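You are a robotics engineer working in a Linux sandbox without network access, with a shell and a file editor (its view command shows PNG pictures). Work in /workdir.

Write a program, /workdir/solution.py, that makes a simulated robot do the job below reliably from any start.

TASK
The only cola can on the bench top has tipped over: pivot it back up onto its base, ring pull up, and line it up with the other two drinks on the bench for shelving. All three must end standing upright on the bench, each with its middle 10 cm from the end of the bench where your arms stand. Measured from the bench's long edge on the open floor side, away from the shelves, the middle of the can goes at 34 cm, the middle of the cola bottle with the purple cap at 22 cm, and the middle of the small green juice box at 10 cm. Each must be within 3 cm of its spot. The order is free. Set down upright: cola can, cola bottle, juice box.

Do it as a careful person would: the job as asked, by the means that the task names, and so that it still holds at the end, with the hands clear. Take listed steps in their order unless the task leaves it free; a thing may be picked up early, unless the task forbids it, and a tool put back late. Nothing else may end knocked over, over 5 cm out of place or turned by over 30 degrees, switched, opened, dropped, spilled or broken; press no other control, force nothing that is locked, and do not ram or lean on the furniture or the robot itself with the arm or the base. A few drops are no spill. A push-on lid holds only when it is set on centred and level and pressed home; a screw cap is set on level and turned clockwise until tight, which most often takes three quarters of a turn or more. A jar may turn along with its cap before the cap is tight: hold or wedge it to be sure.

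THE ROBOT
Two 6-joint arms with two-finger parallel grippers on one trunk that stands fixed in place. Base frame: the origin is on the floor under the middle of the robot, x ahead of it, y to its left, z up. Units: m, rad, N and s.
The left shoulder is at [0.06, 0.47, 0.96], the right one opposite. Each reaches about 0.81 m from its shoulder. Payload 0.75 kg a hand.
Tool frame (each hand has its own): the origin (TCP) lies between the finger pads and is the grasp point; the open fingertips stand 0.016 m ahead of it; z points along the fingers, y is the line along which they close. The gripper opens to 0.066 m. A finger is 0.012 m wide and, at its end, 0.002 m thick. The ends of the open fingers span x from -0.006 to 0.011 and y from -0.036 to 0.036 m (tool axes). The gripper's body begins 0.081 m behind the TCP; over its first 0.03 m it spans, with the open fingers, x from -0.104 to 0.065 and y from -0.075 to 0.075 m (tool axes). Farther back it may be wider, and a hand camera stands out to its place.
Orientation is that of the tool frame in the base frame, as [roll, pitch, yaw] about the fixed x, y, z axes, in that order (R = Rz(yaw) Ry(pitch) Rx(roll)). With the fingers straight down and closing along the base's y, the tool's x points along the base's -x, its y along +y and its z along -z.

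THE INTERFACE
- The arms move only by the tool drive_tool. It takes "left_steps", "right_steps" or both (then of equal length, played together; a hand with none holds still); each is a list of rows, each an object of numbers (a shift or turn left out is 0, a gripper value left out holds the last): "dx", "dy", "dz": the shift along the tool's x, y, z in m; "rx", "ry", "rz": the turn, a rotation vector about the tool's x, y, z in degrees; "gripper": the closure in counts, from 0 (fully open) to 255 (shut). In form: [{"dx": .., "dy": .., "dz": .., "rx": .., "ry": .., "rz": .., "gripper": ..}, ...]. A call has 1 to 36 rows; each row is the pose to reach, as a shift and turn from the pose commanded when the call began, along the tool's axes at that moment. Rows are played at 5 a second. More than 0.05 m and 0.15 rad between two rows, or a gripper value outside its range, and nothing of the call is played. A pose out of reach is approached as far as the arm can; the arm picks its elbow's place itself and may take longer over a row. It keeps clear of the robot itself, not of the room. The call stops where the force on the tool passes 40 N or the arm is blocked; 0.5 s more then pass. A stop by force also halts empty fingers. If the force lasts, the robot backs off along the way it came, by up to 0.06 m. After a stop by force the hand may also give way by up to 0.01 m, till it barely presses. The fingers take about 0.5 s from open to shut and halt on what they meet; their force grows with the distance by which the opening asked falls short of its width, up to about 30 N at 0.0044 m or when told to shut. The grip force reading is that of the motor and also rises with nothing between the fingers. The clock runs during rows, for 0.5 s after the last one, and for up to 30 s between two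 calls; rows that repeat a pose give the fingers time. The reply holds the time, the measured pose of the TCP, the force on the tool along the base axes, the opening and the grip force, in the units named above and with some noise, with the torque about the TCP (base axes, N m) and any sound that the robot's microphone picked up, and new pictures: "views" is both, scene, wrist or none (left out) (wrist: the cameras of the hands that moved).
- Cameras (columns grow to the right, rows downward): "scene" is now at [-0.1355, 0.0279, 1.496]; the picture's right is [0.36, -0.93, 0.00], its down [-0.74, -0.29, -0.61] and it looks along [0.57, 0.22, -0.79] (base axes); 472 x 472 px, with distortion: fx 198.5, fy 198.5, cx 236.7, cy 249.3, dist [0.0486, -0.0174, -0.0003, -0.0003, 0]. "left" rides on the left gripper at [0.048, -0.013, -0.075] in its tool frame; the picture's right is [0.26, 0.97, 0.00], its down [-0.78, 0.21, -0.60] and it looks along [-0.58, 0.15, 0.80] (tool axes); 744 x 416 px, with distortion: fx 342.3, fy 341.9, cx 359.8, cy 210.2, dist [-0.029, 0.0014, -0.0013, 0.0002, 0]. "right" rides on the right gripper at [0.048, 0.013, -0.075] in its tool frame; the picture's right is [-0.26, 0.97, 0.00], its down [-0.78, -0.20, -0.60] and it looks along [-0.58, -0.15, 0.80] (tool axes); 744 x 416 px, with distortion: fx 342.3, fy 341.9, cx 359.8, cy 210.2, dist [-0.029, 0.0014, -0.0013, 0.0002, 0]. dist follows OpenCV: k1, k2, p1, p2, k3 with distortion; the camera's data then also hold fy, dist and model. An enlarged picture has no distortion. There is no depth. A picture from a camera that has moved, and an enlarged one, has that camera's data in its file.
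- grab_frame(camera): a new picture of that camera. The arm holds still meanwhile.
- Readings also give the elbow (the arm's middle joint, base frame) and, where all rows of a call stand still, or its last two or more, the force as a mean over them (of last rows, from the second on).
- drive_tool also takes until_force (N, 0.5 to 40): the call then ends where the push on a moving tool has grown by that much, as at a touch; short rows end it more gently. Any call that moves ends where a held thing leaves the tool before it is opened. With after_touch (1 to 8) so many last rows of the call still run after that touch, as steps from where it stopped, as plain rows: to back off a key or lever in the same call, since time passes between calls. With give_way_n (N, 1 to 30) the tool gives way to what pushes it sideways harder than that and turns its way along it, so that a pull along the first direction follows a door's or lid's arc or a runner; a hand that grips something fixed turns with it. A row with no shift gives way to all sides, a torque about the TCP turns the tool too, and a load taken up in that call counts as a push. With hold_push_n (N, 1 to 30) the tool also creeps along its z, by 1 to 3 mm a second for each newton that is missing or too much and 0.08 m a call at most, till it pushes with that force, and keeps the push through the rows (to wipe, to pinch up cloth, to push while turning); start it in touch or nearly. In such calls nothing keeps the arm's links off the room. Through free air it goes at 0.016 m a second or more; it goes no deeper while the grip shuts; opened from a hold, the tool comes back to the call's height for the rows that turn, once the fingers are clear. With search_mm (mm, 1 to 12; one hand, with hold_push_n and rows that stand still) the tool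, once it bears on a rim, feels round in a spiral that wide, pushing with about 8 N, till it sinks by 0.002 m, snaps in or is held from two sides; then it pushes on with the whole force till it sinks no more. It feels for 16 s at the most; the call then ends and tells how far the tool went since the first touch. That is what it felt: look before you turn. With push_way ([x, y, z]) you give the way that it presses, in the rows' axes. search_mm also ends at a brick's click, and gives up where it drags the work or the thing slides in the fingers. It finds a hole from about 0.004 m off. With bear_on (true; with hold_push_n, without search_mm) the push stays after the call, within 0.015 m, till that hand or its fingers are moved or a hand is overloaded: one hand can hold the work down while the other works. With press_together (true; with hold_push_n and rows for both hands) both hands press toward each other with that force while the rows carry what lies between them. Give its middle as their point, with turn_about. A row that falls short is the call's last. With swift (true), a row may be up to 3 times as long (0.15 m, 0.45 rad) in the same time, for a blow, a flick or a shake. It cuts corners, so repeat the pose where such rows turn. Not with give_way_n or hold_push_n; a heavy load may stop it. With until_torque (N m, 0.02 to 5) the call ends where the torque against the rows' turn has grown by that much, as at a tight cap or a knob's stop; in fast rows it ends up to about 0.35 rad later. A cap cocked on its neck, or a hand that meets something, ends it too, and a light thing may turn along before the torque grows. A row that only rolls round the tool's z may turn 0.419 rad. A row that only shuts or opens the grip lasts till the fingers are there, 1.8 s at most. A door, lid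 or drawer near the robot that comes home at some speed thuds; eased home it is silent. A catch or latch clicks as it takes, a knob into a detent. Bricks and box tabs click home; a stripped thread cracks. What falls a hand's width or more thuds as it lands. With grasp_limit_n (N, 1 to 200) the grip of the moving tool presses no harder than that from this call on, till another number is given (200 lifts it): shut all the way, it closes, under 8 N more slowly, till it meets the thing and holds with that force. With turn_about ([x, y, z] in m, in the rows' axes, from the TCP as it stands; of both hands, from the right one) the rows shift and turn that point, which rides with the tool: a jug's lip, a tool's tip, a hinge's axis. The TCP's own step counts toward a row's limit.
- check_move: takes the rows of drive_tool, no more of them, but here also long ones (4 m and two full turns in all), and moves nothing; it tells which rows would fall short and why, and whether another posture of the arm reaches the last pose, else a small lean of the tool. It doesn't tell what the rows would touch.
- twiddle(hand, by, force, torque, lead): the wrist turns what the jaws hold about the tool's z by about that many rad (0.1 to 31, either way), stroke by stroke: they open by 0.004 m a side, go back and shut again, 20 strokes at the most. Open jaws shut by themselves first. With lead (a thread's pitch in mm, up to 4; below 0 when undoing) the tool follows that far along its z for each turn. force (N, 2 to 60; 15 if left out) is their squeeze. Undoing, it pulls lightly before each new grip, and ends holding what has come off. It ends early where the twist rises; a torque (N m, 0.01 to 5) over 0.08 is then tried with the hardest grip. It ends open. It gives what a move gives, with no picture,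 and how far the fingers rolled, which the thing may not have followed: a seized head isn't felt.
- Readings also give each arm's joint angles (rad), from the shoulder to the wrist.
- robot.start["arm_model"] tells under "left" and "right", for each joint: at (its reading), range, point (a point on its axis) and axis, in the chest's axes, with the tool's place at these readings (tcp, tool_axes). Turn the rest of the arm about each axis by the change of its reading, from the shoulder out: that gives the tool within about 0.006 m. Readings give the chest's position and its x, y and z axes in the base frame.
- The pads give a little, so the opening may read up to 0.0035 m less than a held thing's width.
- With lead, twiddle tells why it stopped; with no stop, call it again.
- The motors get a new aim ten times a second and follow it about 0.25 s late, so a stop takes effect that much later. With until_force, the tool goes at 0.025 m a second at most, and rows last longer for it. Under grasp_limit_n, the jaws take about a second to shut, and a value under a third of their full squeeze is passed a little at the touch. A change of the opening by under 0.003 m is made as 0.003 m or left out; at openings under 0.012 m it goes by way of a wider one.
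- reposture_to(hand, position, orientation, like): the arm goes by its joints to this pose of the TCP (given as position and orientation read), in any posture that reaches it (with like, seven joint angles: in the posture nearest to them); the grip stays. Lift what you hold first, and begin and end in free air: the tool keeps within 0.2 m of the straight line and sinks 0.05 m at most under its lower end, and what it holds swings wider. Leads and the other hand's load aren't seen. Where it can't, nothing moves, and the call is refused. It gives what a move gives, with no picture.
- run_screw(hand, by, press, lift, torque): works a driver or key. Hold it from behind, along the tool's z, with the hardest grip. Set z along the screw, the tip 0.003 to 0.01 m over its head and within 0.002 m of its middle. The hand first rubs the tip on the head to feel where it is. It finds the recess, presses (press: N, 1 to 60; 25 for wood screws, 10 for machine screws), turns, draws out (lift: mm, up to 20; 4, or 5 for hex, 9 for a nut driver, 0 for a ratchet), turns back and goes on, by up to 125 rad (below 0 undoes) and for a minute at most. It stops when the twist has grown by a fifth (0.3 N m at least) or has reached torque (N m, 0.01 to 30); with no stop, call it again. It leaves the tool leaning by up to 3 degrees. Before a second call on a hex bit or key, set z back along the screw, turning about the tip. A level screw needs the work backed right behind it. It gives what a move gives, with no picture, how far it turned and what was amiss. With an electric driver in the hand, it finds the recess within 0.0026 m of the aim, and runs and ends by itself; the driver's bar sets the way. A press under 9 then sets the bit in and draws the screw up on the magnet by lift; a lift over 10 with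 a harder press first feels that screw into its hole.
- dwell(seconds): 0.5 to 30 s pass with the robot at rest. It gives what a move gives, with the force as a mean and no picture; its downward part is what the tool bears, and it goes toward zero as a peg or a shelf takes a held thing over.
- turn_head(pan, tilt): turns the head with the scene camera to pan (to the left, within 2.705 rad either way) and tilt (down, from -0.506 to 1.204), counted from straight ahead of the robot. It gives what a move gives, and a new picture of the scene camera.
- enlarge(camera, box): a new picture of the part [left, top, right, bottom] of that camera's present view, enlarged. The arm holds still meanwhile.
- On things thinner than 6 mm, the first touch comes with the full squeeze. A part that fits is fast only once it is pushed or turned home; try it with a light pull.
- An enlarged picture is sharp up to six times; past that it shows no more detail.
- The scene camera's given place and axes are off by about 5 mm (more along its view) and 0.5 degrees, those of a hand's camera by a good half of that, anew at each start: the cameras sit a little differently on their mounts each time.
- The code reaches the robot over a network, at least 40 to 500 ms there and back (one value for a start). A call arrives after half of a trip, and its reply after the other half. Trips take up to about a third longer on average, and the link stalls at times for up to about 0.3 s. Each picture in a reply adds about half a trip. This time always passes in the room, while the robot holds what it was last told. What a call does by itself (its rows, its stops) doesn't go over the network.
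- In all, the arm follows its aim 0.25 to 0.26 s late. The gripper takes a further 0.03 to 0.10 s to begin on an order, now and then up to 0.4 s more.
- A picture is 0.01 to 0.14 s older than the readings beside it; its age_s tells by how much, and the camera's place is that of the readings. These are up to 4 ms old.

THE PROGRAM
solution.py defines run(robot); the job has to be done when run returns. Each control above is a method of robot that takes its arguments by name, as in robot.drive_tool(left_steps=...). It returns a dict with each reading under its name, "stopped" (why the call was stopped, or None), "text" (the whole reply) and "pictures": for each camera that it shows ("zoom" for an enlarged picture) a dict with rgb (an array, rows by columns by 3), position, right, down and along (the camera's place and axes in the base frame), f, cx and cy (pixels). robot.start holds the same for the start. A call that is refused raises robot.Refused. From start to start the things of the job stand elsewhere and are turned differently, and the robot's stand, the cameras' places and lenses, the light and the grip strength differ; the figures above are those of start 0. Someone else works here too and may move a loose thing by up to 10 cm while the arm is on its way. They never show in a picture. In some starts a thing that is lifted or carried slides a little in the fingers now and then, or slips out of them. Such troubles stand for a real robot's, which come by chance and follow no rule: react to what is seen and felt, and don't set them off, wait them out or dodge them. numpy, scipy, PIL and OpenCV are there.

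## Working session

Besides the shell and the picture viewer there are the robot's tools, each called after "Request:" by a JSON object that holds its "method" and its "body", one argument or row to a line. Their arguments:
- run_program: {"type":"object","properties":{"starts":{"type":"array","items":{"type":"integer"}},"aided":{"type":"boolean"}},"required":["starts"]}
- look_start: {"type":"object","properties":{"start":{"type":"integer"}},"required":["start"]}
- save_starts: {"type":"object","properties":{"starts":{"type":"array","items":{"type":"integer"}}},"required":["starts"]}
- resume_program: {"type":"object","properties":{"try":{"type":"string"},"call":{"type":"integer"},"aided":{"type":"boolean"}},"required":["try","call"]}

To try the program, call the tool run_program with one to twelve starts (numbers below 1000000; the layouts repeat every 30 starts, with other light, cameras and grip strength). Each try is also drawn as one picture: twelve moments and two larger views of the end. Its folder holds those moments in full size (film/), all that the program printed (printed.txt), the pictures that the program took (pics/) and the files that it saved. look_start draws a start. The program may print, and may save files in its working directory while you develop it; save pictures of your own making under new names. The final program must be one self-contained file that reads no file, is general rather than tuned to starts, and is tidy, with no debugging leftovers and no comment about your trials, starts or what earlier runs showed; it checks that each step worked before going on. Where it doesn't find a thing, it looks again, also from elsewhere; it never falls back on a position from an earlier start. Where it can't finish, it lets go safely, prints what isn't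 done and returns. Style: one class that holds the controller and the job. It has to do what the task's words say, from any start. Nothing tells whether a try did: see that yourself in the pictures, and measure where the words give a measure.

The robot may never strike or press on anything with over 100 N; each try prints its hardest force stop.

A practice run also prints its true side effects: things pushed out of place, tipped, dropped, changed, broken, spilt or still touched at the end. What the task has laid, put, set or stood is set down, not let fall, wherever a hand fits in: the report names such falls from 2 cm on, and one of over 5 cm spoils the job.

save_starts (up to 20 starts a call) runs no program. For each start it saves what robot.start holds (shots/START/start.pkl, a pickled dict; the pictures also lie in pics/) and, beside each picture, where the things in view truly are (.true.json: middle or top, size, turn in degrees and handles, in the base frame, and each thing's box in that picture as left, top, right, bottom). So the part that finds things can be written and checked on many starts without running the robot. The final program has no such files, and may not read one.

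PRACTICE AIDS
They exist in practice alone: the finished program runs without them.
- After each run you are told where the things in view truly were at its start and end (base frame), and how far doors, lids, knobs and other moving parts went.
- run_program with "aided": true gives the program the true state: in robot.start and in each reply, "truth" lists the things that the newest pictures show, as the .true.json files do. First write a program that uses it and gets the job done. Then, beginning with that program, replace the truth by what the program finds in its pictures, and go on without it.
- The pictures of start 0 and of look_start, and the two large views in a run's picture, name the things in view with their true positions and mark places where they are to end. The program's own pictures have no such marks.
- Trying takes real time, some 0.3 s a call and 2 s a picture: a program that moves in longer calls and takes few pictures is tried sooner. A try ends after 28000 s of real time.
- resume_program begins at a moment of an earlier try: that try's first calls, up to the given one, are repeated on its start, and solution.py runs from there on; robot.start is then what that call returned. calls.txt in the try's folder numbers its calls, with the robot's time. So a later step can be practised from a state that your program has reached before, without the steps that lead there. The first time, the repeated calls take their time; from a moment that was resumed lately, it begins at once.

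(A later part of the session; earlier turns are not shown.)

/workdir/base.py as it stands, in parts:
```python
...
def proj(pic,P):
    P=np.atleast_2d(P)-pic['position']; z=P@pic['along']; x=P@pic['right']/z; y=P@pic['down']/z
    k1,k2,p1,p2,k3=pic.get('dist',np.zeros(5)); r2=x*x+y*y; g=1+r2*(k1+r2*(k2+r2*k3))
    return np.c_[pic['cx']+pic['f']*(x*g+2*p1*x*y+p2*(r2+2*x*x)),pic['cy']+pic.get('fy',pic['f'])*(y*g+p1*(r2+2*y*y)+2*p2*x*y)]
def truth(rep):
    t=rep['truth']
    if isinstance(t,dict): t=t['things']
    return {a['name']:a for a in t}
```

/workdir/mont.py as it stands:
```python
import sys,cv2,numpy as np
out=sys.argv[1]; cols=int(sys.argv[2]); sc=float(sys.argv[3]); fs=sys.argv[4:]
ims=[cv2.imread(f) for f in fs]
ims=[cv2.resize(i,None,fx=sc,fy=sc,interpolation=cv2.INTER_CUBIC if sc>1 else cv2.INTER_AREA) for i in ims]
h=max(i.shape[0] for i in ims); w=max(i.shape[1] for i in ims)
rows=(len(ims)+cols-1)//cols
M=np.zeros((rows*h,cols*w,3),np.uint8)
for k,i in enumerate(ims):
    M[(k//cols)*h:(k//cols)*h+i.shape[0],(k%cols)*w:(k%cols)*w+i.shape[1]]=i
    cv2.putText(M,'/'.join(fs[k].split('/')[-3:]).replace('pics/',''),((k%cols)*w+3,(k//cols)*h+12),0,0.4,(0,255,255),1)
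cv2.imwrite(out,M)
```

Request:
{"method": "run_program", "body": {
  "starts": [7,3,8,12,21],
  "aided": true
}}

```text
start 7: the program ran to its end; ended at 37 s after 28 calls; force stops 0; side effects: none; picture: runs/007_start7/film.png
truly, at the start (base frame, m): cola can middle [0.453, 0.364, 0.833], turned 45.0 degrees; restocking bench top [1.22, 0.245, 0.8], turned 90.0 degrees; cola bottle middle [0.671, 0.068, 0.913], turned -68.0 degrees; juice box middle [0.605, -0.046, 0.859], turned -53.0 degrees; lid middle [0.605, -0.046, 0.916], turned -53.0 degrees; bottle cap middle [0.671, 0.068, 1.021], turned -68.0 degrees
truly, at the end (base frame, m): cola can middle [0.453, 0.364, 0.833], turned 45.0 degrees; restocking bench top [1.22, 0.245, 0.8], turned 90.0 degrees; cola bottle middle [0.671, 0.068, 0.913], turned -68.0 degrees; juice box middle [0.605, -0.046, 0.859], turned -53.0 degrees; lid middle [0.605, -0.046, 0.916], turned -53.0 degrees
truly, parts that move: ring pull turns from 0 (shut) to 100 (open) degrees: -0 at the start, -0 to -0 on the way, -0 at the end; left bench drawer slides from 0 (shut) to 380 (open) mm: 0 at the start, 0 to 0 on the way, 0 at the end
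 t 4.7 at [0.331  0.378  1.1188] err [ 1.  -2.  -1.2] [0.2 0.8 0.2] F [10.0, -4.6, 9.0] open 0.066 0.1 None
9 go left t 9.7 at [0.5646 0.1394 1.1211] err [-6.1519  5.443   1.1   ] [ 0.5  0.  -0.1] F [-13.5, 7.8, -4.0] open 0.066 0.0 None
10 go left t 11.9 at [0.6081 0.1088 1.0432] err [ 3.932  -3.1713  2.2   ] [-0.1 -0.5  0. ] F [-15.8, 8.6, -0.3] open 0.066 0.0 None
11 look left t 12.7 at [0.6075 0.109  1.0402] err [ 3.332  -2.9713 -0.8   ] [-0.2 -0.1  0.2] F [8.7, -4.6, 4.4] open 0.066 0.0 None
12 go left t 14.0 at [0.6331 0.0915 1.0342] err [-4.484   1.5143  3.2   ] [ 0.  -0.2 -0.3] F [-18.4, 10.4, -2.7] open 0.066 0.0 None
13 look left t 14.8 at [0.6375 0.0877 1.0304] err [-0.084  -2.2857 -0.6   ] [-0.1  0.  -0.3] F [-19.9, 10.5, -1.8] open 0.066 0.0 None
14 go left t 16.3 at [0.6633 0.072  1.0242] err [-1.0168 -0.3971 -0.8   ] [-0.2  0.4 -0.1] F [-14.2, 9.2, 0.0] open 0.066 0.0 None
15 look left t 17.1 at [0.664  0.0719 1.0253] err [-0.3168 -0.4971  0.3   ] [-0.1  0.1 -0.2] F [-22.0, 13.6, -1.8] open 0.066 0.1 None
17 go left t 18.9 at [0.5764 0.1314 1.1053] err [  5.6481  -2.557  -14.7   ] [0.7 0.4 0.4] F [15.3, -10.0, 0.7] open 0.066 0.1 None
18 go left t 21.9 at [0.3301 0.3783 1.1271] err [-1.1 -0.4  8.7] [-1.1 -1.  -0.1] F [9.5, -5.2, 8.8] open 0.066 0.1 None
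19 go right t 24.1 at [ 0.5026 -0.1244  1.124 ] err [-7.6871 -4.7151  4.    ] [0.1 0.1 0.1] F [-14.2, -11.7, -6.8] open 0.066 0.0 None
20 go right t 27.5 at [ 0.5489 -0.0915  0.9471] err [ 7.0419  3.6233 11.1   ] [ 0.7 -0.9  0.1] F [1.4, 2.0, 6.3] open 0.066 0.1 None
21 look right t 28.3 at [ 0.5447 -0.097   0.9352] err [ 2.8419 -1.8767 -0.8   ] [-0.2 -0.1 -0.4] F [5.5, 2.8, 6.6] open 0.066 0.0 None
22 go right t 29.6 at [ 0.5692 -0.0732  0.9207] err [-4.229  -2.6384 -5.3   ] [-0.5  0.5 -0.1] F [-16.4, -15.3, -0.1] open 0.066 0.0 None
23 look right t 30.4 at [ 0.5723 -0.0678  0.9252] err [-1.129   2.7616 -0.8   ] [0.  0.1 0.5] F [-18.2, -12.9, -0.7] open 0.066 0.1 None
24 go right t 31.7 at [ 0.5979 -0.0515  0.9194] err [-0.7858 -0.5877 -0.6   ] [-0.   0.3  0. ] F [-21.8, -14.9, 0.6] open 0.066 0.1 None
25 look right t 32.7 at [ 0.6012 -0.0509  0.9208] err [2.5142 0.0123 0.8   ] [ 0.1 -0.1 -0.4] F [-9.4, -7.8, 2.5] open 0.066 0.1 None
27 go right t 35.1 at [ 0.5145 -0.1184  1.1   ] err [  4.2129   1.2849 -20.    ] [-0.8  1.  -0. ] F [7.5, 5.9, -2.4] open 0.066 0.1 None
28 go right t 37.4 at [ 0.3325 -0.2462  1.121 ] err [-0.2  0.4  8.8] [ 0.9 -1.5  0.3] F [11.2, 8.3, 7.9] open 0.066 0.0 None

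start 3: the program ran to its end; ended at 34 s after 28 calls; force stops 0; side effects: none; picture: runs/007_start3/film.png
truly, at the start (base frame, m): cola can middle [0.403, 0.364, 0.833], turned 45.0 degrees; restocking bench top [1.17, 0.245, 0.8], turned 90.0 degrees; cola bottle middle [0.564, 0.162, 0.913], turned -24.0 degrees; juice box middle [0.51, -0.034, 0.859], turned 131.0 degrees; lid middle [0.51, -0.034, 0.916], turned 131.0 degrees; bottle cap middle [0.564, 0.162, 1.021], turned -24.0 degrees
truly, at the end (base frame, m): cola can middle [0.403, 0.364, 0.833], turned 45.0 degrees; restocking bench top [1.17, 0.245, 0.8], turned 90.0 degrees; cola bottle middle [0.564, 0.162, 0.913], turned -24.0 degrees; juice box middle [0.51, -0.034, 0.859], turned 131.0 degrees; bottle cap middle [0.564, 0.162, 1.021], turned -24.0 degrees; lid middle [0.51, -0.034, 0.916], turned 131.0 degrees
truly, parts that move: ring pull turns from 0 (shut) to 100 (open) degrees: -0 at the start, -0 to -0 on the way, -0 at the end; left bench drawer slides from 0 (shut) to 380 (open) mm: 0 at the start, 0 to 0 on the way, 0 at the end
t t 4.9 at [0.3318 0.3784 1.1168] err [ 1.8 -1.6 -3.2] [0.2 0.9 0.3] F [11.3, -4.2, 9.7] open 0.0661 0.1 None
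9 go left t 9.1 at [0.4591 0.2264 1.1317] err [-2.5062  1.826  11.7   ] [-0.5 -1.2 -0.1] F [-0.1, 0.5, 7.5] open 0.0661 0.1 None
10 go left t 11.1 at [0.4936 0.2033 1.0403] err [-2.1375 -0.416  -0.7   ] [-0.2  0.1  0.1] F [1.2, 0.9, 6.6] open 0.0661 0.1 None
11 look left t 11.8 at [0.4937 0.2023 1.0366] err [-2.0375 -1.416  -4.4   ] [ 0.2  0.3 -0.2] F [-11.3, 4.9, -0.3] open 0.0661 0.1 None
12 go left t 13.2 at [0.5302 0.1837 1.0288] err [ 0.3313  0.842  -2.2   ] [0.2 0.3 0. ] F [-9.5, 7.6, 2.5] open 0.0661 0.0 None
13 look left t 14.0 at [0.5313 0.184  1.0304] err [ 1.4313  1.142  -0.6   ] [-0.1  0.1  0.3] F [-10.9, 8.0, -1.8] open 0.0661 0.0 None
14 go left t 15.2 at [0.5567 0.1673 1.0276] err [-0.4737  1.1284  2.6   ] [ 0.1 -0.1 -0.1] F [-13.0, 9.7, -0.5] open 0.0661 0.2 None
15 look left t 15.9 at [0.5572 0.1663 1.0242] err [ 0.0263  0.1284 -0.8   ] [ 0.2  0.1 -0. ] F [-12.0, 8.9, 0.5] open 0.0661 0.0 None
17 go left t 17.7 at [0.4689 0.2211 1.111 ] err [ 7.2938 -3.474  -9.    ] [0.2 0.4 0.1] F [12.3, -7.9, 0.4] open 0.0661 0.0 None
18 go left t 20.0 at [0.3264 0.3774 1.1152] err [-5.5 -2.  -1.8] [-0.7 -0.  -0.7] F [-0.3, -2.0, -8.6] open 0.0661 0.1 None
19 go right t 21.8 at [ 0.4189 -0.1229  1.1338] err [-4.9172 -5.3984 13.8   ] [ 0.4 -0.6 -0. ] F [-1.3, -2.4, 4.2] open 0.0661 0.0 None
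20 go right t 25.2 at [ 0.4549 -0.0865  0.9375] err [2.3552 3.1677 1.5   ] [ 0.4 -0.5  0.1] F [1.5, -0.2, 6.2] open 0.0661 0.2 None
21 look right t 26.0 at [ 0.453  -0.0879  0.9327] err [ 0.4552  1.7677 -3.3   ] [-0.1 -0.1  0.1] F [1.8, 2.9, 2.7] open 0.0661 0.0 None
22 go right t 27.2 at [ 0.4782 -0.0646  0.9247] err [-3.0724 -2.7661 -1.3   ] [-0.3  0.4 -0.1] F [-10.9, -10.7, 0.8] open 0.0661 0.0 None
23 look right t 27.9 at [ 0.4818 -0.0614  0.9261] err [0.5276 0.4339 0.1   ] [-0.2  0.2  0. ] F [-12.5, -9.8, 2.3] open 0.0661 0.0 None
24 go right t 29.1 at [ 0.5037 -0.0397  0.9195] err [-0.5545 -0.1332 -0.5   ] [0.2 0.1 0.3] F [-12.6, -11.9, 1.8] open 0.0661 0.0 None
25 look right t 29.9 at [ 0.5055 -0.0405  0.9196] err [ 1.2455 -0.9332 -0.4   ] [ 0.   0.1 -0.3] F [-9.3, -10.8, 2.5] open 0.0661 0.1 None
27 go right t 32.2 at [ 0.4271 -0.1142  1.101 ] err [  3.2828   3.3016 -19.    ] [-1.2  1.  -0.3] F [1.3, 0.6, -8.7] open 0.0661 0.1 None
28 go right t 34.1 at [ 0.3342 -0.2461  1.1156] err [0.4 0.1 2.8] [ 0.6 -0.4  0.5] F [2.1, 2.6, -5.9] open 0.0661 0.1 None

start 8: the program ran to its end; ended at 39 s after 28 calls; force stops 0; side effects: none; picture: runs/007_start8/film.png
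truly, at the start (base frame, m): cola can middle [0.403, 0.314, 0.833], turned 45.0 degrees; restocking bench top [1.17, 0.195, 0.8], turned 90.0 degrees; cola bottle middle [0.581, 0.028, 0.913], turned -15.0 degrees; juice box middle [0.532, -0.102, 0.859], turned 133.0 degrees; lid middle [0.532, -0.102, 0.916], turned 133.0 degrees; bottle cap middle [0.581, 0.028, 1.021], turned -15.0 degrees
truly, at the end (base frame, m): cola can middle [0.403, 0.314, 0.833], turned 45.0 degrees; restocking bench top [1.17, 0.195, 0.8], turned 90.0 degrees; cola bottle middle [0.581, 0.028, 0.913], turned -15.0 degrees; juice box middle [0.532, -0.102, 0.859], turned 133.0 degrees; lid middle [0.532, -0.102, 0.916], turned 133.0 degrees; bottle cap middle [0.581, 0.028, 1.021], turned -15.0 degrees
truly, parts that move: ring pull turns from 0 (shut) to 100 (open) degrees: -0 at the start, -0 to -0 on the way, -0 at the end; left bench drawer slides from 0 (shut) to 380 (open) mm: 0 at the start, 0 to 0 on the way, 0 at the end
0.3306 0.3785 1.1177] err [ 0.6 -1.5 -2.3] [0.1 0.7 0.1] F [9.8, -4.5, 8.7] open 0.0659 0.1 None
9 go left t 10.7 at [0.4869 0.1097 1.124 ] err [-2.5937  4.0689  4.    ] [ 0.5 -0.5  0.3] F [-8.1, 7.1, -1.2] open 0.0659 0.0 None
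10 go left t 13.0 at [0.5203 0.0776 1.0407] err [ 0.3042 -2.1541 -0.3   ] [-0.   0.3 -0.1] F [-10.7, 9.4, 0.6] open 0.0659 0.0 None
11 look left t 13.9 at [0.5205 0.0766 1.0422] err [ 0.5042 -3.1541  1.2   ] [-0.2 -0.  -0.4] F [-1.8, 2.6, 3.7] open 0.0659 0.1 None
12 go left t 15.3 at [0.5491 0.0548 1.0314] err [-1.3979  0.923   0.4   ] [ 0.  -0.5 -0.1] F [-13.1, 11.2, -1.2] open 0.0659 0.1 None
13 look left t 16.2 at [0.55   0.0535 1.0313] err [-0.4979 -0.377   0.3   ] [-0.1  0.2 -0.1] F [-13.6, 10.9, -2.1] open 0.0659 0.1 None
14 go left t 17.6 at [0.575  0.0345 1.0239] err [ 0.1004  1.3246 -1.1   ] [0.2 0.3 0.1] F [-12.7, 12.9, -1.6] open 0.0659 0.0 None
15 look left t 18.6 at [0.5765 0.0336 1.0253] err [1.6004 0.4246 0.3   ] [ 0. -0.  0.] F [-12.5, 14.0, -1.0] open 0.0659 0.1 None
17 go left t 20.6 at [0.4936 0.1026 1.1081] err [  4.1063  -3.0311 -11.9   ] [ 0.7  0.5 -0. ] F [10.4, -9.7, 0.2] open 0.0659 0.1 None
18 go left t 23.6 at [0.3286 0.3788 1.1159] err [-1.4 -0.5 -2. ] [-1.1  0.  -0.1] F [0.1, -2.3, -7.8] open 0.0659 0.0 None
19 go right t 25.6 at [ 0.4322 -0.1794  1.131 ] err [-5.1642 -3.6161 11.    ] [ 0.7 -0.6  0.2] F [-0.2, 1.6, 7.3] open 0.0659 0.1 None
20 go right t 29.2 at [ 0.4706 -0.1503  0.9365] err [1.6906 0.8892 0.5   ] [ 0.4 -0.3 -0.2] F [1.0, 2.1, 6.2] open 0.0659 0.1 None
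21 look right t 30.1 at [ 0.47   -0.1523  0.933 ] err [ 1.0906 -1.1108 -3.    ] [-0.4  0.3 -0.3] F [-4.0, -3.0, 1.6] open 0.0659 0.1 None
22 go right t 31.7 at [ 0.4967 -0.1262  0.9242] err [-3.7547  0.3946 -1.8   ] [-0.4  0.1  0.4] F [-11.9, -9.5, 0.3] open 0.0659 0.1 None
23 look right t 32.6 at [ 0.4999 -0.1261  0.9258] err [-0.5547  0.4946 -0.2   ] [0.1 0.1 0.2] F [-12.1, -7.3, 1.6] open 0.0659 0.1 None
24 go right t 34.0 at [ 0.5262 -0.109   0.9209] err [ 0.5091 -2.0811  0.9   ] [ 0.  -0.1 -0.5] F [-11.3, -10.3, 0.8] open 0.0659 0.1 None
25 look right t 34.9 at [ 0.5265 -0.1077  0.918 ] err [ 0.8091 -0.7811 -2.    ] [-0.3  0.   0. ] F [-13.0, -8.1, 1.5] open 0.0659 0.1 None
27 go right t 37.6 at [ 0.4407 -0.1728  1.1036] err [  3.3358   2.9839 -16.4   ] [-0.9  1.1  0.4] F [0.6, 1.6, -7.3] open 0.0659 0.1 None
28 go right t 39.3 at [ 0.3325 -0.2484  1.1159] err [-0.8 -1.9  1.8] [ 0.6 -0.6 -0.2] F [1.5, 0.6, -6.9] open 0.0659 0.0 None

start 12: the program ran to its end; ended at 45 s after 28 calls; force stops 0; side effects: none; picture: runs/007_start12/film.png
truly, at the start (base frame, m): cola can middle [0.403, 0.314, 0.833], turned 45.0 degrees; restocking bench top [1.17, 0.195, 0.8], turned 90.0 degrees; cola bottle middle [0.602, 0.062, 0.913], turned -60.0 degrees; juice box middle [0.552, -0.144, 0.859], turned 86.0 degrees; lid middle [0.552, -0.144, 0.916], turned 86.0 degrees; bottle cap middle [0.602, 0.062, 1.021], turned -60.0 degrees
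truly, at the end (base frame, m): cola can middle [0.403, 0.314, 0.833], turned 45.0 degrees; restocking bench top [1.17, 0.195, 0.8], turned 90.0 degrees; cola bottle middle [0.602, 0.062, 0.913], turned -60.0 degrees; juice box middle [0.552, -0.144, 0.859], turned 86.0 degrees; lid middle [0.552, -0.144, 0.916], turned 86.0 degrees; bottle cap middle [0.602, 0.062, 1.021], turned -60.0 degrees
truly, parts that move: ring pull turns from 0 (shut) to 100 (open) degrees: -0 at the start, -0 to -0 on the way, -0 at the end; left bench drawer slides from 0 (shut) to 380 (open) mm: 0 at the start, 0 to 0 on the way, 0 at the end
ft t 6.0 at [0.3315 0.3783 1.1184] err [ 1.5 -1.7 -1.6] [-0.2  0.7 -0. ] F [10.4, -3.5, 9.4] open 0.066 0.1 None
9 go left t 12.8 at [0.5015 0.1393 1.122 ] err [-4.6275  5.1303  2.    ] [ 0.4 -0.1  0.2] F [-11.5, 8.9, -3.5] open 0.066 0.0 None
10 go left t 15.1 at [0.5398 0.1075 1.0425] err [ 1.715  -2.6131  1.5   ] [ 0.1 -0.1 -0. ] F [-12.7, 10.8, -1.6] open 0.066 0.0 None
11 look left t 16.1 at [0.5403 0.1068 1.0443] err [ 2.215  -3.3131  3.3   ] [-0.3 -0.5 -0.1] F [1.2, -2.6, 4.2] open 0.066 0.0 None
12 go left t 17.7 at [0.566  0.0875 1.0277] err [-4.0425  1.4434 -3.3   ] [-0.2  0.1 -0.3] F [-13.6, 11.7, -1.4] open 0.066 0.2 None
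13 look left t 18.7 at [0.57   0.0847 1.0316] err [-0.0425 -1.3566  0.6   ] [-0.1  0.1 -0.4] F [-15.3, 11.8, -2.5] open 0.066 0.1 None
14 go left t 20.4 at [0.5966 0.0672 1.0241] err [ 0.9915  0.3887 -0.9   ] [0.3 0.3 0.2] F [-17.1, 13.4, -2.5] open 0.066 0.0 None
15 look left t 21.4 at [0.5975 0.0675 1.025 ] err [1.8915 0.6887 0.    ] [-0.1  0.2  0.2] F [-9.3, 7.2, 1.7] open 0.066 0.2 None
17 go left t 24.4 at [0.5096 0.1316 1.1101] err [ 3.4725 -2.5697 -9.9   ] [-0.1  0.5  0.1] F [13.9, -9.9, 0.9] open 0.066 0.1 None
18 go left t 27.4 at [0.3281 0.3811 1.1149] err [-3.5  1.9 -3.5] [-0.2 -0.1 -0.3] F [-0.4, -2.0, -8.4] open 0.066 0.0 None
19 go right t 29.4 at [ 0.446  -0.213   1.1317] err [-5.9667 -2.7178 11.7   ] [ 0.7 -1.   0.3] F [1.0, 1.1, 6.7] open 0.066 0.0 None
20 go right t 33.2 at [ 0.4893 -0.1864  0.936 ] err [3.9889 1.7882 0.    ] [ 0.1 -0.1 -0.1] F [2.2, 1.3, 7.5] open 0.066 0.1 None
21 look right t 34.2 at [ 0.4861 -0.1883  0.9306] err [ 0.7889 -0.1118 -5.4   ] [-0.   0.3 -0. ] F [5.7, 3.9, 4.5] open 0.066 0.0 None
22 go right t 35.9 at [ 0.5157 -0.1699  0.9252] err [-2.9556 -3.8059 -0.8   ] [ 0.   0.4 -0.3] F [-12.2, -7.7, 0.4] open 0.066 0.1 None
23 look right t 36.9 at [ 0.5188 -0.1658  0.9254] err [ 0.1444  0.2941 -0.6   ] [-0.3 -0.1  0.3] F [-11.5, -9.1, 0.9] open 0.066 0.1 None
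24 go right t 38.5 at [ 0.5447 -0.1486  0.9196] err [-0.6311 -0.1812 -0.4   ] [-0.1 -0.1  0. ] F [-14.2, -8.2, -0.1] open 0.066 0.1 None
25 look right t 39.5 at [ 0.5449 -0.1484  0.9186] err [-0.4311  0.0188 -1.4   ] [-0.1  0.1  0. ] F [-11.6, -9.0, 0.3] open 0.066 0.0 None
27 go right t 42.5 at [ 0.4561 -0.2075  1.1052] err [  4.1333   2.7822 -14.8   ] [-0.4  1.2 -0.2] F [0.2, 1.4, -8.3] open 0.066 0.1 None
28 go right t 44.4 at [ 0.3309 -0.2497  1.1194] err [-1.6 -2.5  2.2] [ 0.1 -0.7  0.1] F [1.7, -0.4, -8.0] open 0.066 0.0 None

start 21: the program ran to its end; ended at 34 s after 28 calls; force stops 0; side effects: none; picture: runs/007_start21/film.png
truly, at the start (base frame, m): cola can middle [0.403, 0.364, 0.833], turned 45.0 degrees; restocking bench top [1.17, 0.245, 0.8], turned 90.0 degrees; cola bottle middle [0.596, 0.171, 0.913], turned 124.0 degrees; juice box middle [0.504, -0.028, 0.859], turned 171.0 degrees; lid middle [0.504, -0.028, 0.916], turned 171.0 degrees; bottle cap middle [0.596, 0.171, 1.021], turned 124.0 degrees
truly, at the end (base frame, m): cola can middle [0.403, 0.364, 0.833], turned 45.0 degrees; restocking bench top [1.17, 0.245, 0.8], turned 90.0 degrees; cola bottle middle [0.596, 0.171, 0.913], turned 124.0 degrees; juice box middle [0.504, -0.028, 0.859], turned 171.0 degrees; lid middle [0.504, -0.028, 0.916], turned 171.0 degrees; bottle cap middle [0.596, 0.171, 1.021], turned 124.0 degrees
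truly, parts that move: ring pull turns from 0 (shut) to 100 (open) degrees: -0 at the start, -0 to -0 on the way, -0 at the end; left bench drawer slides from 0 (shut) to 380 (open) mm: 0 at the start, 0 to 0 on the way, 0 at the end
 t 4.8 at [0.3325 0.3783 1.1174] err [ 2.5 -1.7 -2.6] [-0.1  0.9 -0.1] F [11.3, -5.6, 7.1] open 0.066 0.2 None
9 go left t 8.9 at [0.4871 0.2332 1.131 ] err [-4.1027  3.7403 11.    ] [-0.4 -0.9  0.2] F [-0.5, -0.3, 6.3] open 0.066 0.1 None
10 go left t 10.9 at [0.5255 0.2091 1.038 ] err [-0.6352 -0.8731 -3.    ] [ 0.4  0.2 -0.3] F [-4.7, 4.3, 3.6] open 0.066 0.1 None
11 look left t 11.9 at [0.5268 0.21   1.0384] err [ 0.6648  0.0269 -2.6   ] [0.  0.1 0.3] F [-8.8, 5.0, -1.7] open 0.066 0.0 None
12 go left t 13.1 at [0.5593 0.1901 1.0328] err [-1.7676 -0.3866  1.8   ] [ 0.1 -0.4 -0.3] F [-13.3, 5.2, -1.0] open 0.066 0.1 None
13 look left t 13.9 at [0.5619 0.1899 1.0308] err [ 0.8324 -0.5866 -0.2   ] [0.1 0.2 0.1] F [-12.7, 7.5, -1.0] open 0.066 0.1 None
14 go left t 15.1 at [0.5886 0.1752 1.0242] err [-0.4135  0.3027 -0.8   ] [-0.1 -0.1  0.2] F [-13.8, 7.3, -0.2] open 0.066 0.1 None
15 look left t 15.9 at [0.5887 0.1731 1.0251] err [-0.3135 -1.7973  0.1   ] [-0.1  0.2 -0.4] F [-13.0, 6.6, -2.0] open 0.066 0.0 None
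17 go left t 17.8 at [0.4981 0.2271 1.1082] err [  6.8973  -2.3597 -11.8   ] [0.5 0.8 0. ] F [13.4, -7.5, -0.6] open 0.066 0.1 None
18 go left t 20.3 at [0.3292 0.3805 1.1158] err [-3.2  0.9 -1.4] [-0.5  0.   0.1] F [2.8, -2.6, -7.6] open 0.066 0.1 None
19 go right t 22.0 at [ 0.4163 -0.118   1.1295] err [-2.6559 -5.3389  9.5   ] [ 0.3 -0.4 -0.3] F [-4.9, -4.6, -0.4] open 0.066 0.1 None
20 go right t 25.5 at [ 0.4503 -0.0809  0.9395] err [2.9961 3.5407 3.5   ] [ 0.2 -0.4  0.1] F [1.2, 2.7, 5.4] open 0.066 0.1 None
21 look right t 26.2 at [ 0.4484 -0.083   0.9336] err [ 1.0961  1.4407 -2.4   ] [ 0.1 -0.3  0.1] F [2.9, 3.1, 4.9] open 0.066 0.1 None
22 go right t 27.5 at [ 0.471  -0.0584  0.9242] err [-4.652  -2.1796 -1.8   ] [-0.   0.3  0.1] F [-10.9, -10.2, 0.3] open 0.066 0.0 None
23 look right t 28.4 at [ 0.4746 -0.0544  0.9255] err [-1.052   1.8204 -0.5   ] [-0.   0.3  0.2] F [-12.3, -10.1, 0.5] open 0.066 0.0 None
24 go right t 29.6 at [ 0.4988 -0.0341  0.9202] err [ 0.4696 -0.4559  0.2   ] [ 0.1 -0.3 -0.1] F [-11.8, -12.2, 0.8] open 0.066 0.1 None
25 look right t 30.4 at [ 0.4985 -0.0332  0.9198] err [ 0.1696  0.4441 -0.2   ] [-0.   0.1  0.1] F [-13.3, -11.6, -0.2] open 0.066 0.1 None
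27 go right t 32.7 at [ 0.4225 -0.1093  1.1024] err [  3.5441   3.3611 -17.6   ] [-1.2  1.2  0.1] F [-1.2, 0.6, -8.5] open 0.066 0.0 None
28 go right t 34.5 at [ 0.33   -0.2495  1.1163] err [-1.4  0.1  3. ] [ 0.6 -0.6  0.2] F [0.1, 1.6, -7.6] open 0.066 0.1 None
```

```bash
cd /workdir; cat > ov2.py <<'E'
import sys
from base import *
t=np.linspace(0,2*np.pi,40)[:,None]
for s in (7,3,8,12,21):
  log=pickle.load(open(f'runs/007_start{s}/log.pkl','rb'))
  T={}
  for tag,r in log: T.update(truth(r))
  for k,(tag,r) in enumerate(log):
    for n,p in r.get('pictures',{}).items():
        im=p['rgb'][:,:,::-1].copy()
        if n in ('left','right'):
          for nm,prof in (('bottle cap',[(1.029,.0155),(1.014,.0155),(0.9,.0325)]),('lid',[(.921,.0135),(.91,.0135)])):
            c=np.array(T[nm]['centre'])
            for z,rad in prof:
                q=proj(p,np.r_[c[:2],z]+rad*(np.cos(t)*[1,0,0]+np.sin(t)*[0,1,0]))
                if np.abs(q).max()<1000: cv2.polylines(im,[(q*16).astype(np.int32)],False,(0,0,255),1,cv2.LINE_AA,4)
        cv2.imwrite(f'v/o_{s}_{k}_{n}.png',im)
E
rm v/o_*; python3 ov2.py; python3 mont.py v/a.png 4 0.6 $(for s in 7 3 8 12 21; do echo v/o_${s}_11_left.png v/o_${s}_15_left.png v/o_${s}_21_right.png v/o_${s}_25_right.png; done); python3 mont.py v/b.png 5 0.72 $(for k in 8 7 26; do for s in 7 3 8 12 21; do echo v/o_${s}_${k}_zoom.png; done; done)
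```

```text
(no output)
```

View /workdir/v/a.png

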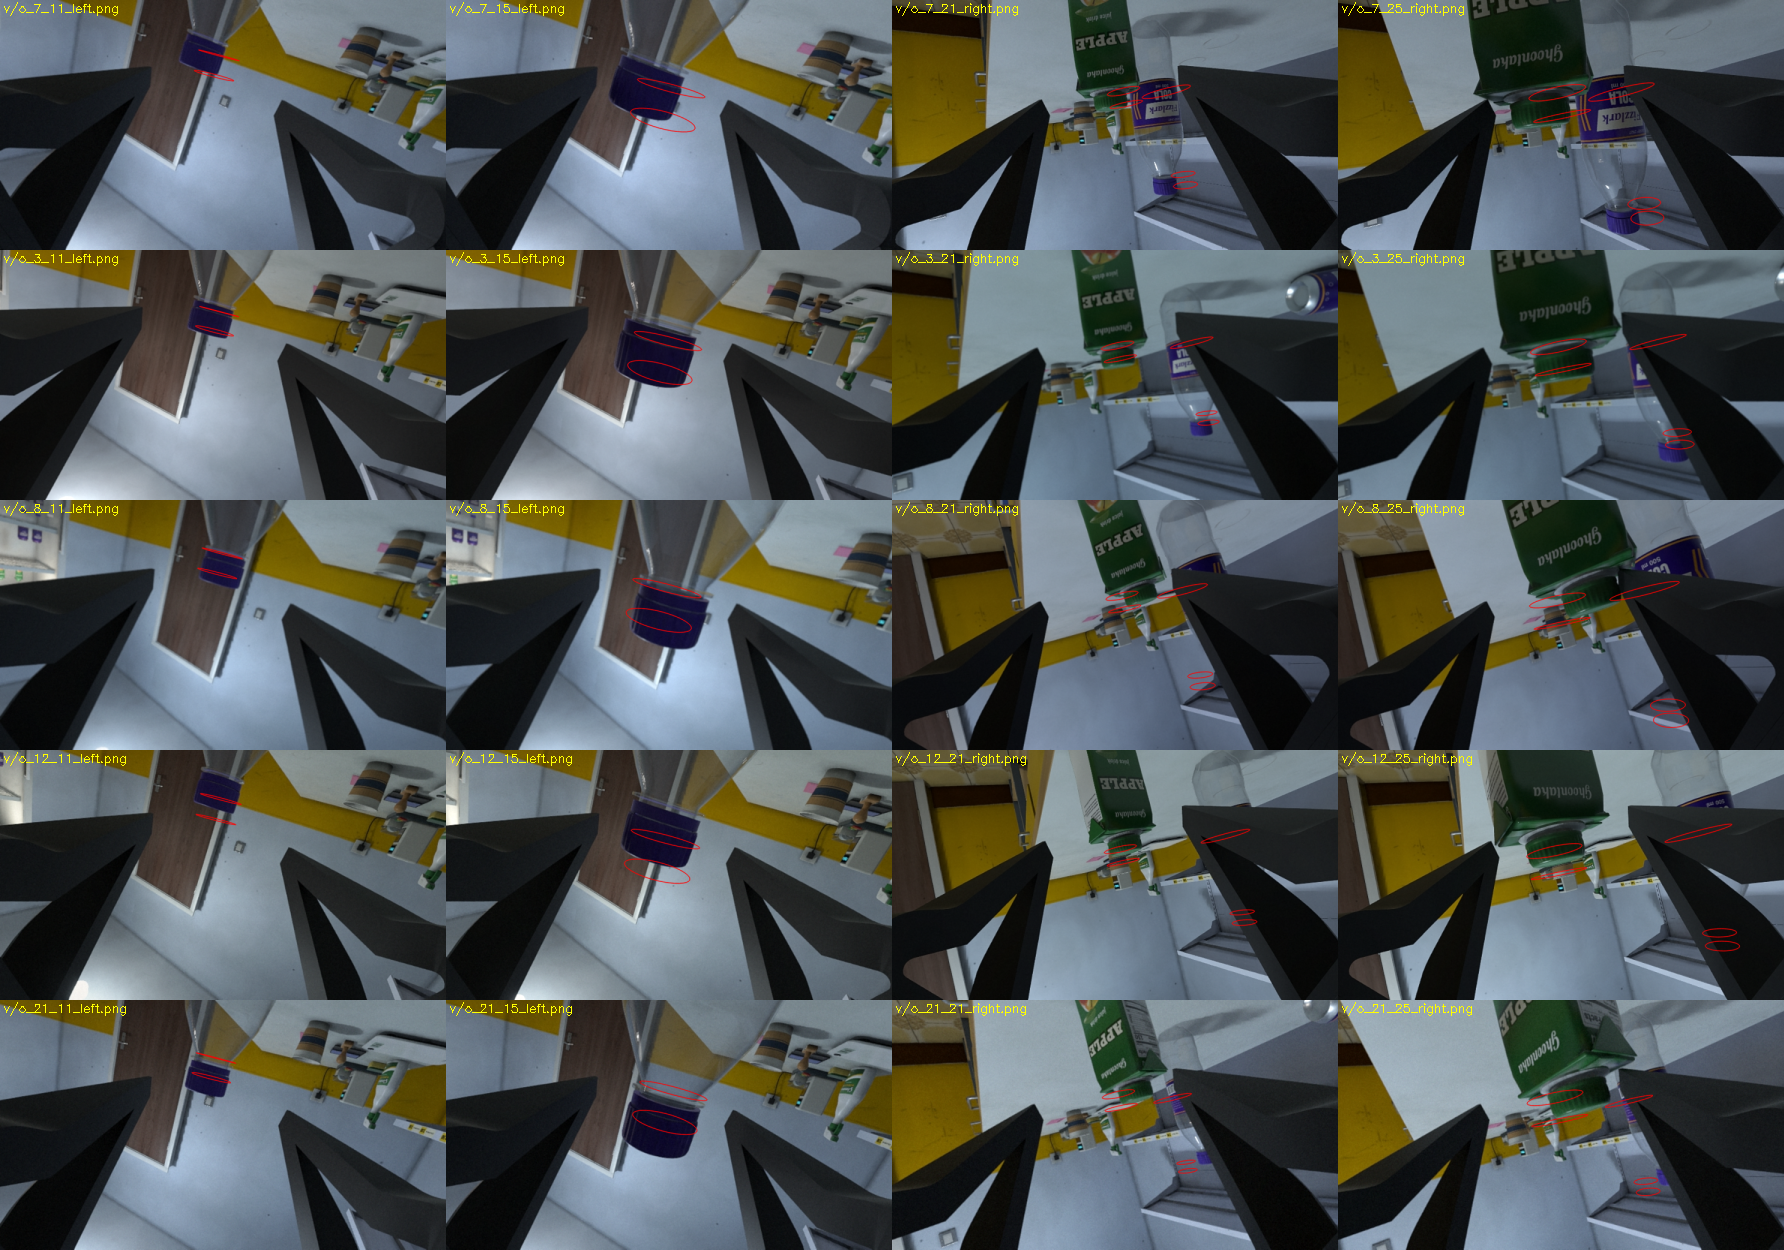

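View /workdir/v/b.png

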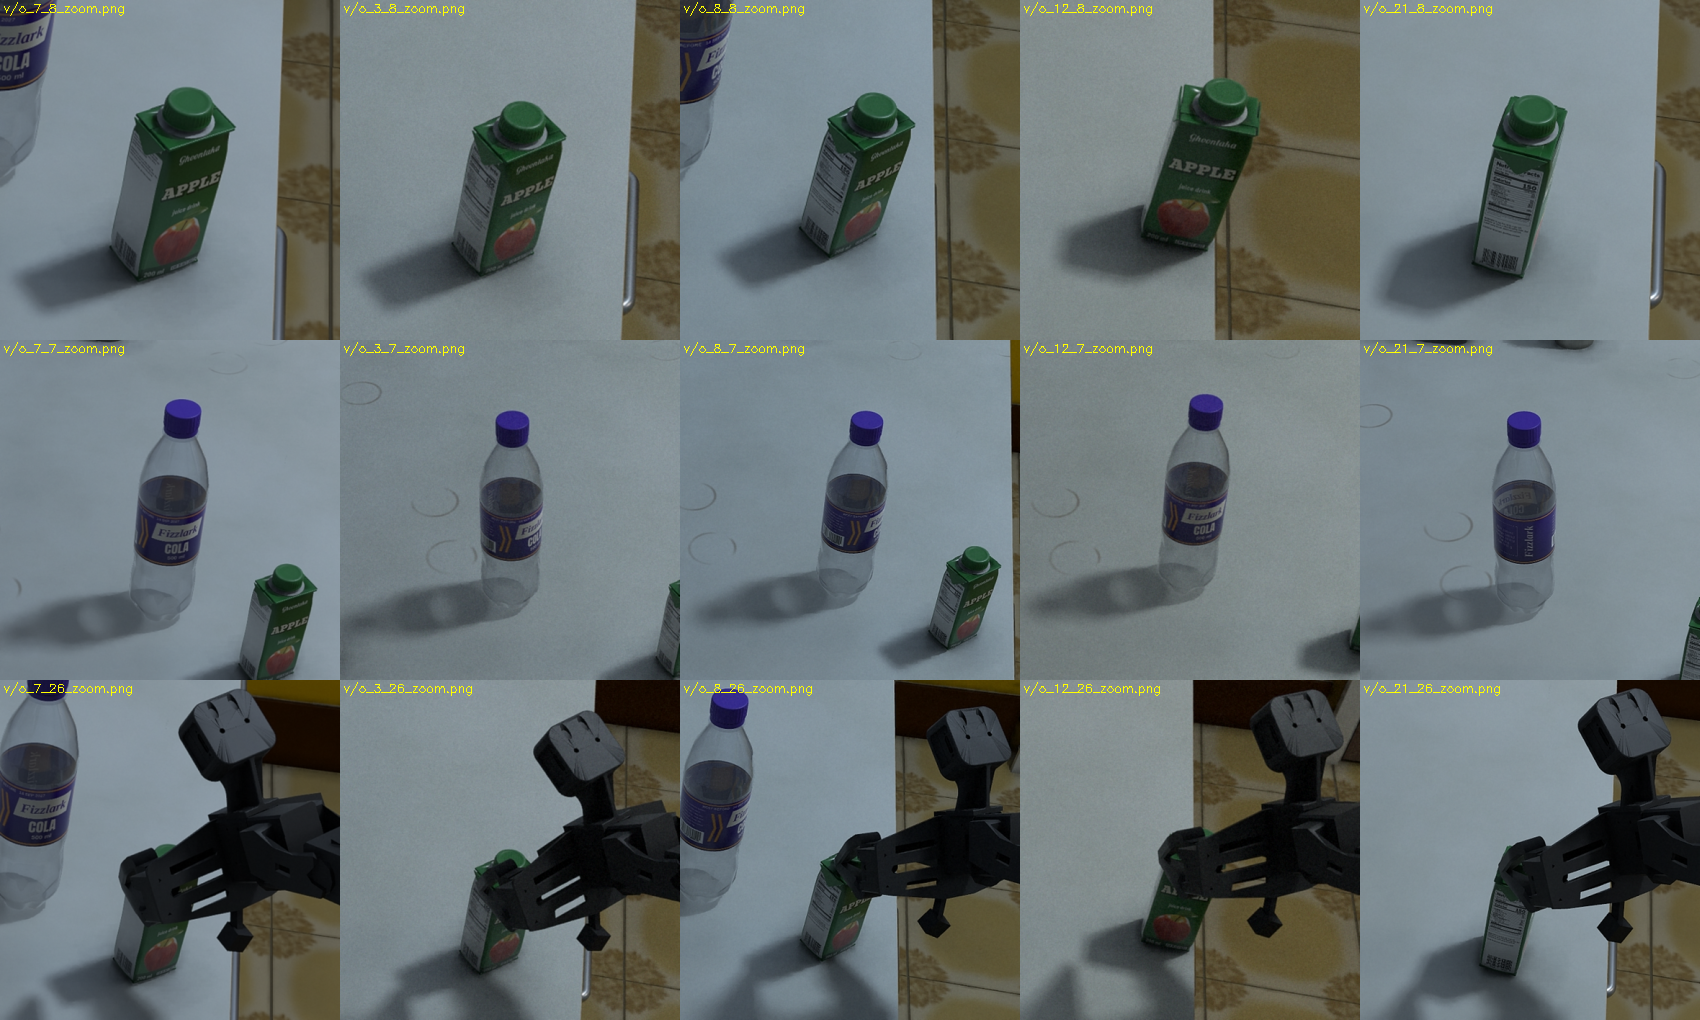

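```bash
cd /workdir; cat > seg.py <<'E'
from base import *
def masks(rgb):
    im=cv2.GaussianBlur(rgb.astype(np.float32),(0,0),1.0)
    px=im[::4,::4].reshape(-1,3); lo=px.min(1); hi=px.max(1)
    grey=np.median(px[(lo>0.7*hi)&(lo>np.percentile(lo,60))],0)
    r,g,b=np.moveaxis(im/grey,2,0)
    purple=(b-1.3*g>0.10)&(b>r)
    green=(g-1.15*np.maximum(r,b)>0.025)
    orange=(r-1.5*b>0.1)&(r>g)
    return purple,green,orange,grey
if __name__=='__main__':
  ims=[]
  for run,k,n in [('007_start7',25,'right'),('007_start12',21,'right'),('007_start21',23,'right'),('007_start8',15,'left'),('007_start7',8,'zoom'),('007_start21',8,'zoom'),('007_start21',7,'zoom'),('007_start12',6,'zoom'),('004_start0',8,'left'),('005_start0',20,'left'),('005_start0',29,'left'),('007_start12',5,'zoom')]:
    p=pickle.load(open(f'runs/{run}/log.pkl','rb'))[k][1]['pictures'][n]
    P,G,O,grey=masks(p['rgb']); print(grey)
    im=np.clip(p['rgb'][:,:,::-1]*1.6,0,255).astype(np.uint8)
    for m,c in((P,(0,255,255)),(G,(0,0,255))):
        cs,_=cv2.findContours(m.astype(np.uint8),cv2.RETR_LIST,cv2.CHAIN_APPROX_NONE); cv2.drawContours(im,cs,-1,c,1)
    im=im[:416,140:590] if n!='zoom' else im[28:444,11:461]
    ims.append(im)
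  cv2.imwrite('v/a.png',np.vstack([np.hstack(ims[i:i+4]) for i in(0,4,8)]))
E
python3 seg.py
```

```text
[106.2661 119.4789 133.8412]
[119.4433 135.2282 147.9474]
[119.2814 134.0712 145.6365]
[135.3948 153.7562 167.6741]
[133.5565 147.7283 157.3766]
[136.6031 150.903  158.9612]
[131.1623 145.4431 152.88  ]
[110.1299 119.7551 121.3452]
[140.6986 157.2435 166.0072]
[127.8727 143.7467 151.4968]
[144.8759 161.6857 169.9593]
[118.796 129.167 133.303]
```

View /workdir/v/a.png

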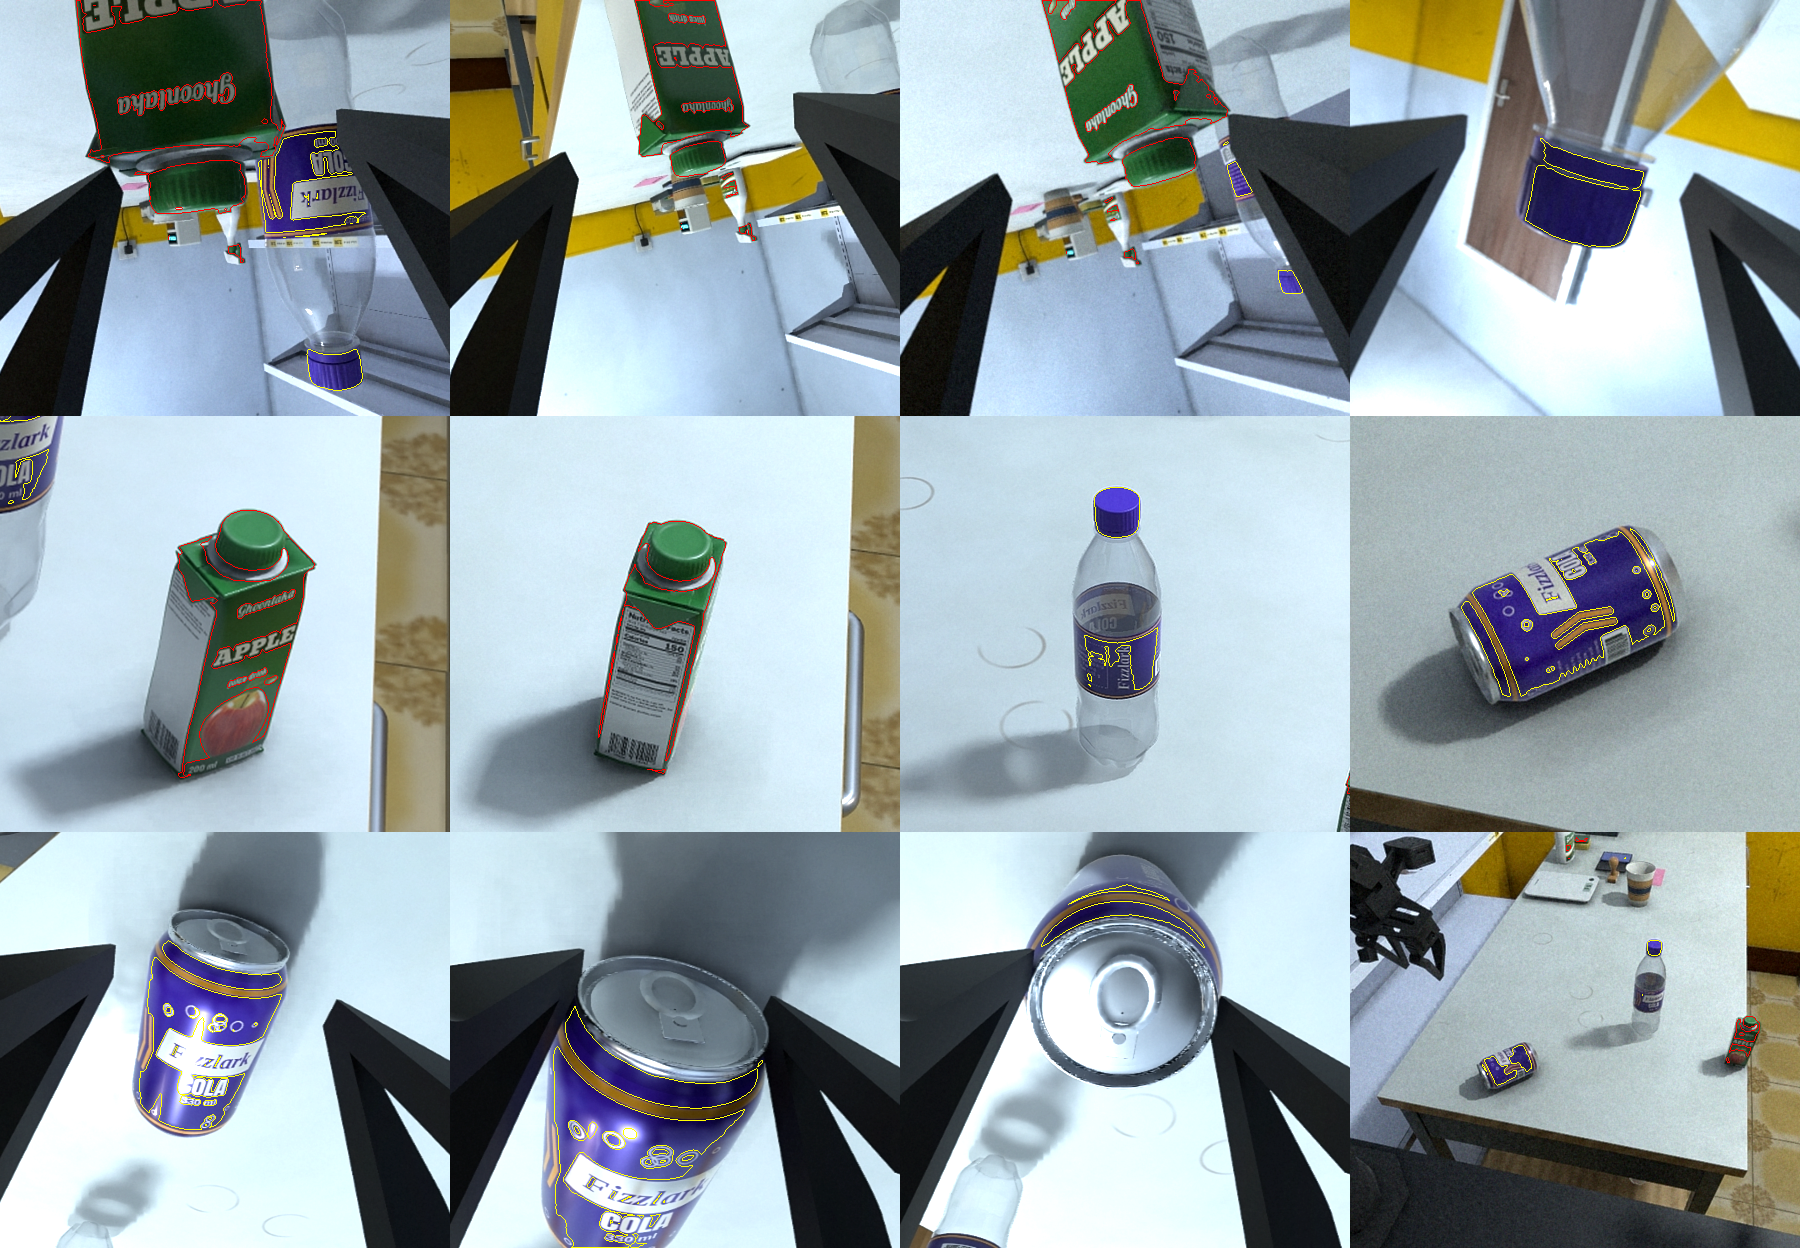

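```bash
cd /workdir; cat > fing.py <<'E'
from base import *
acc={}
for h in('left','right'):
    ims=[];cams=[]
    for s in range(40):
        d=pickle.load(open(f'shots/{s}/start.pkl','rb')); p=d['pictures'][h]
        R=Rot.from_euler('xyz',d[h+'_orientation']).as_matrix(); P=np.array(d[h+'_position'])
        cams.append(np.r_[R.T@(p['position']-P),R.T@p['right'],R.T@p['along'],p['f'],p['cx'],p['cy']])
    cams=np.array(cams); print(h,cams.mean(0),cams.std(0))
ims=[]
for s,h in((28,'left'),(3,'right')):
    p=pickle.load(open(f'shots/{s}/start.pkl','rb'))['pictures'][h]
    im=(255*(p['rgb'][:,:,::-1]/255.)**0.5).astype(np.uint8)
    ims.append(cv2.resize(im[80:300,130:600],None,fx=2.4,fy=2.4,interpolation=cv2.INTER_CUBIC))
cv2.imwrite('v/a.png',np.vstack(ims))
E
python3 fing.py
```

```text
left [  0.0473  -0.0138  -0.0734   0.256    0.9667   0.0003  -0.5769   0.1525   0.8024 342.3    359.8    210.2   ] [0.0002 0.0002 0.0002 0.001  0.0003 0.0012 0.001  0.0014 0.0008 0.     0.     0.    ]
right [  0.0491   0.0119  -0.0751  -0.2559   0.9667  -0.      -0.577   -0.1528   0.8023 342.3    359.8    210.2   ] [0.0002 0.0002 0.0002 0.0009 0.0002 0.0012 0.0009 0.001  0.0006 0.     0.     0.    ]
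```

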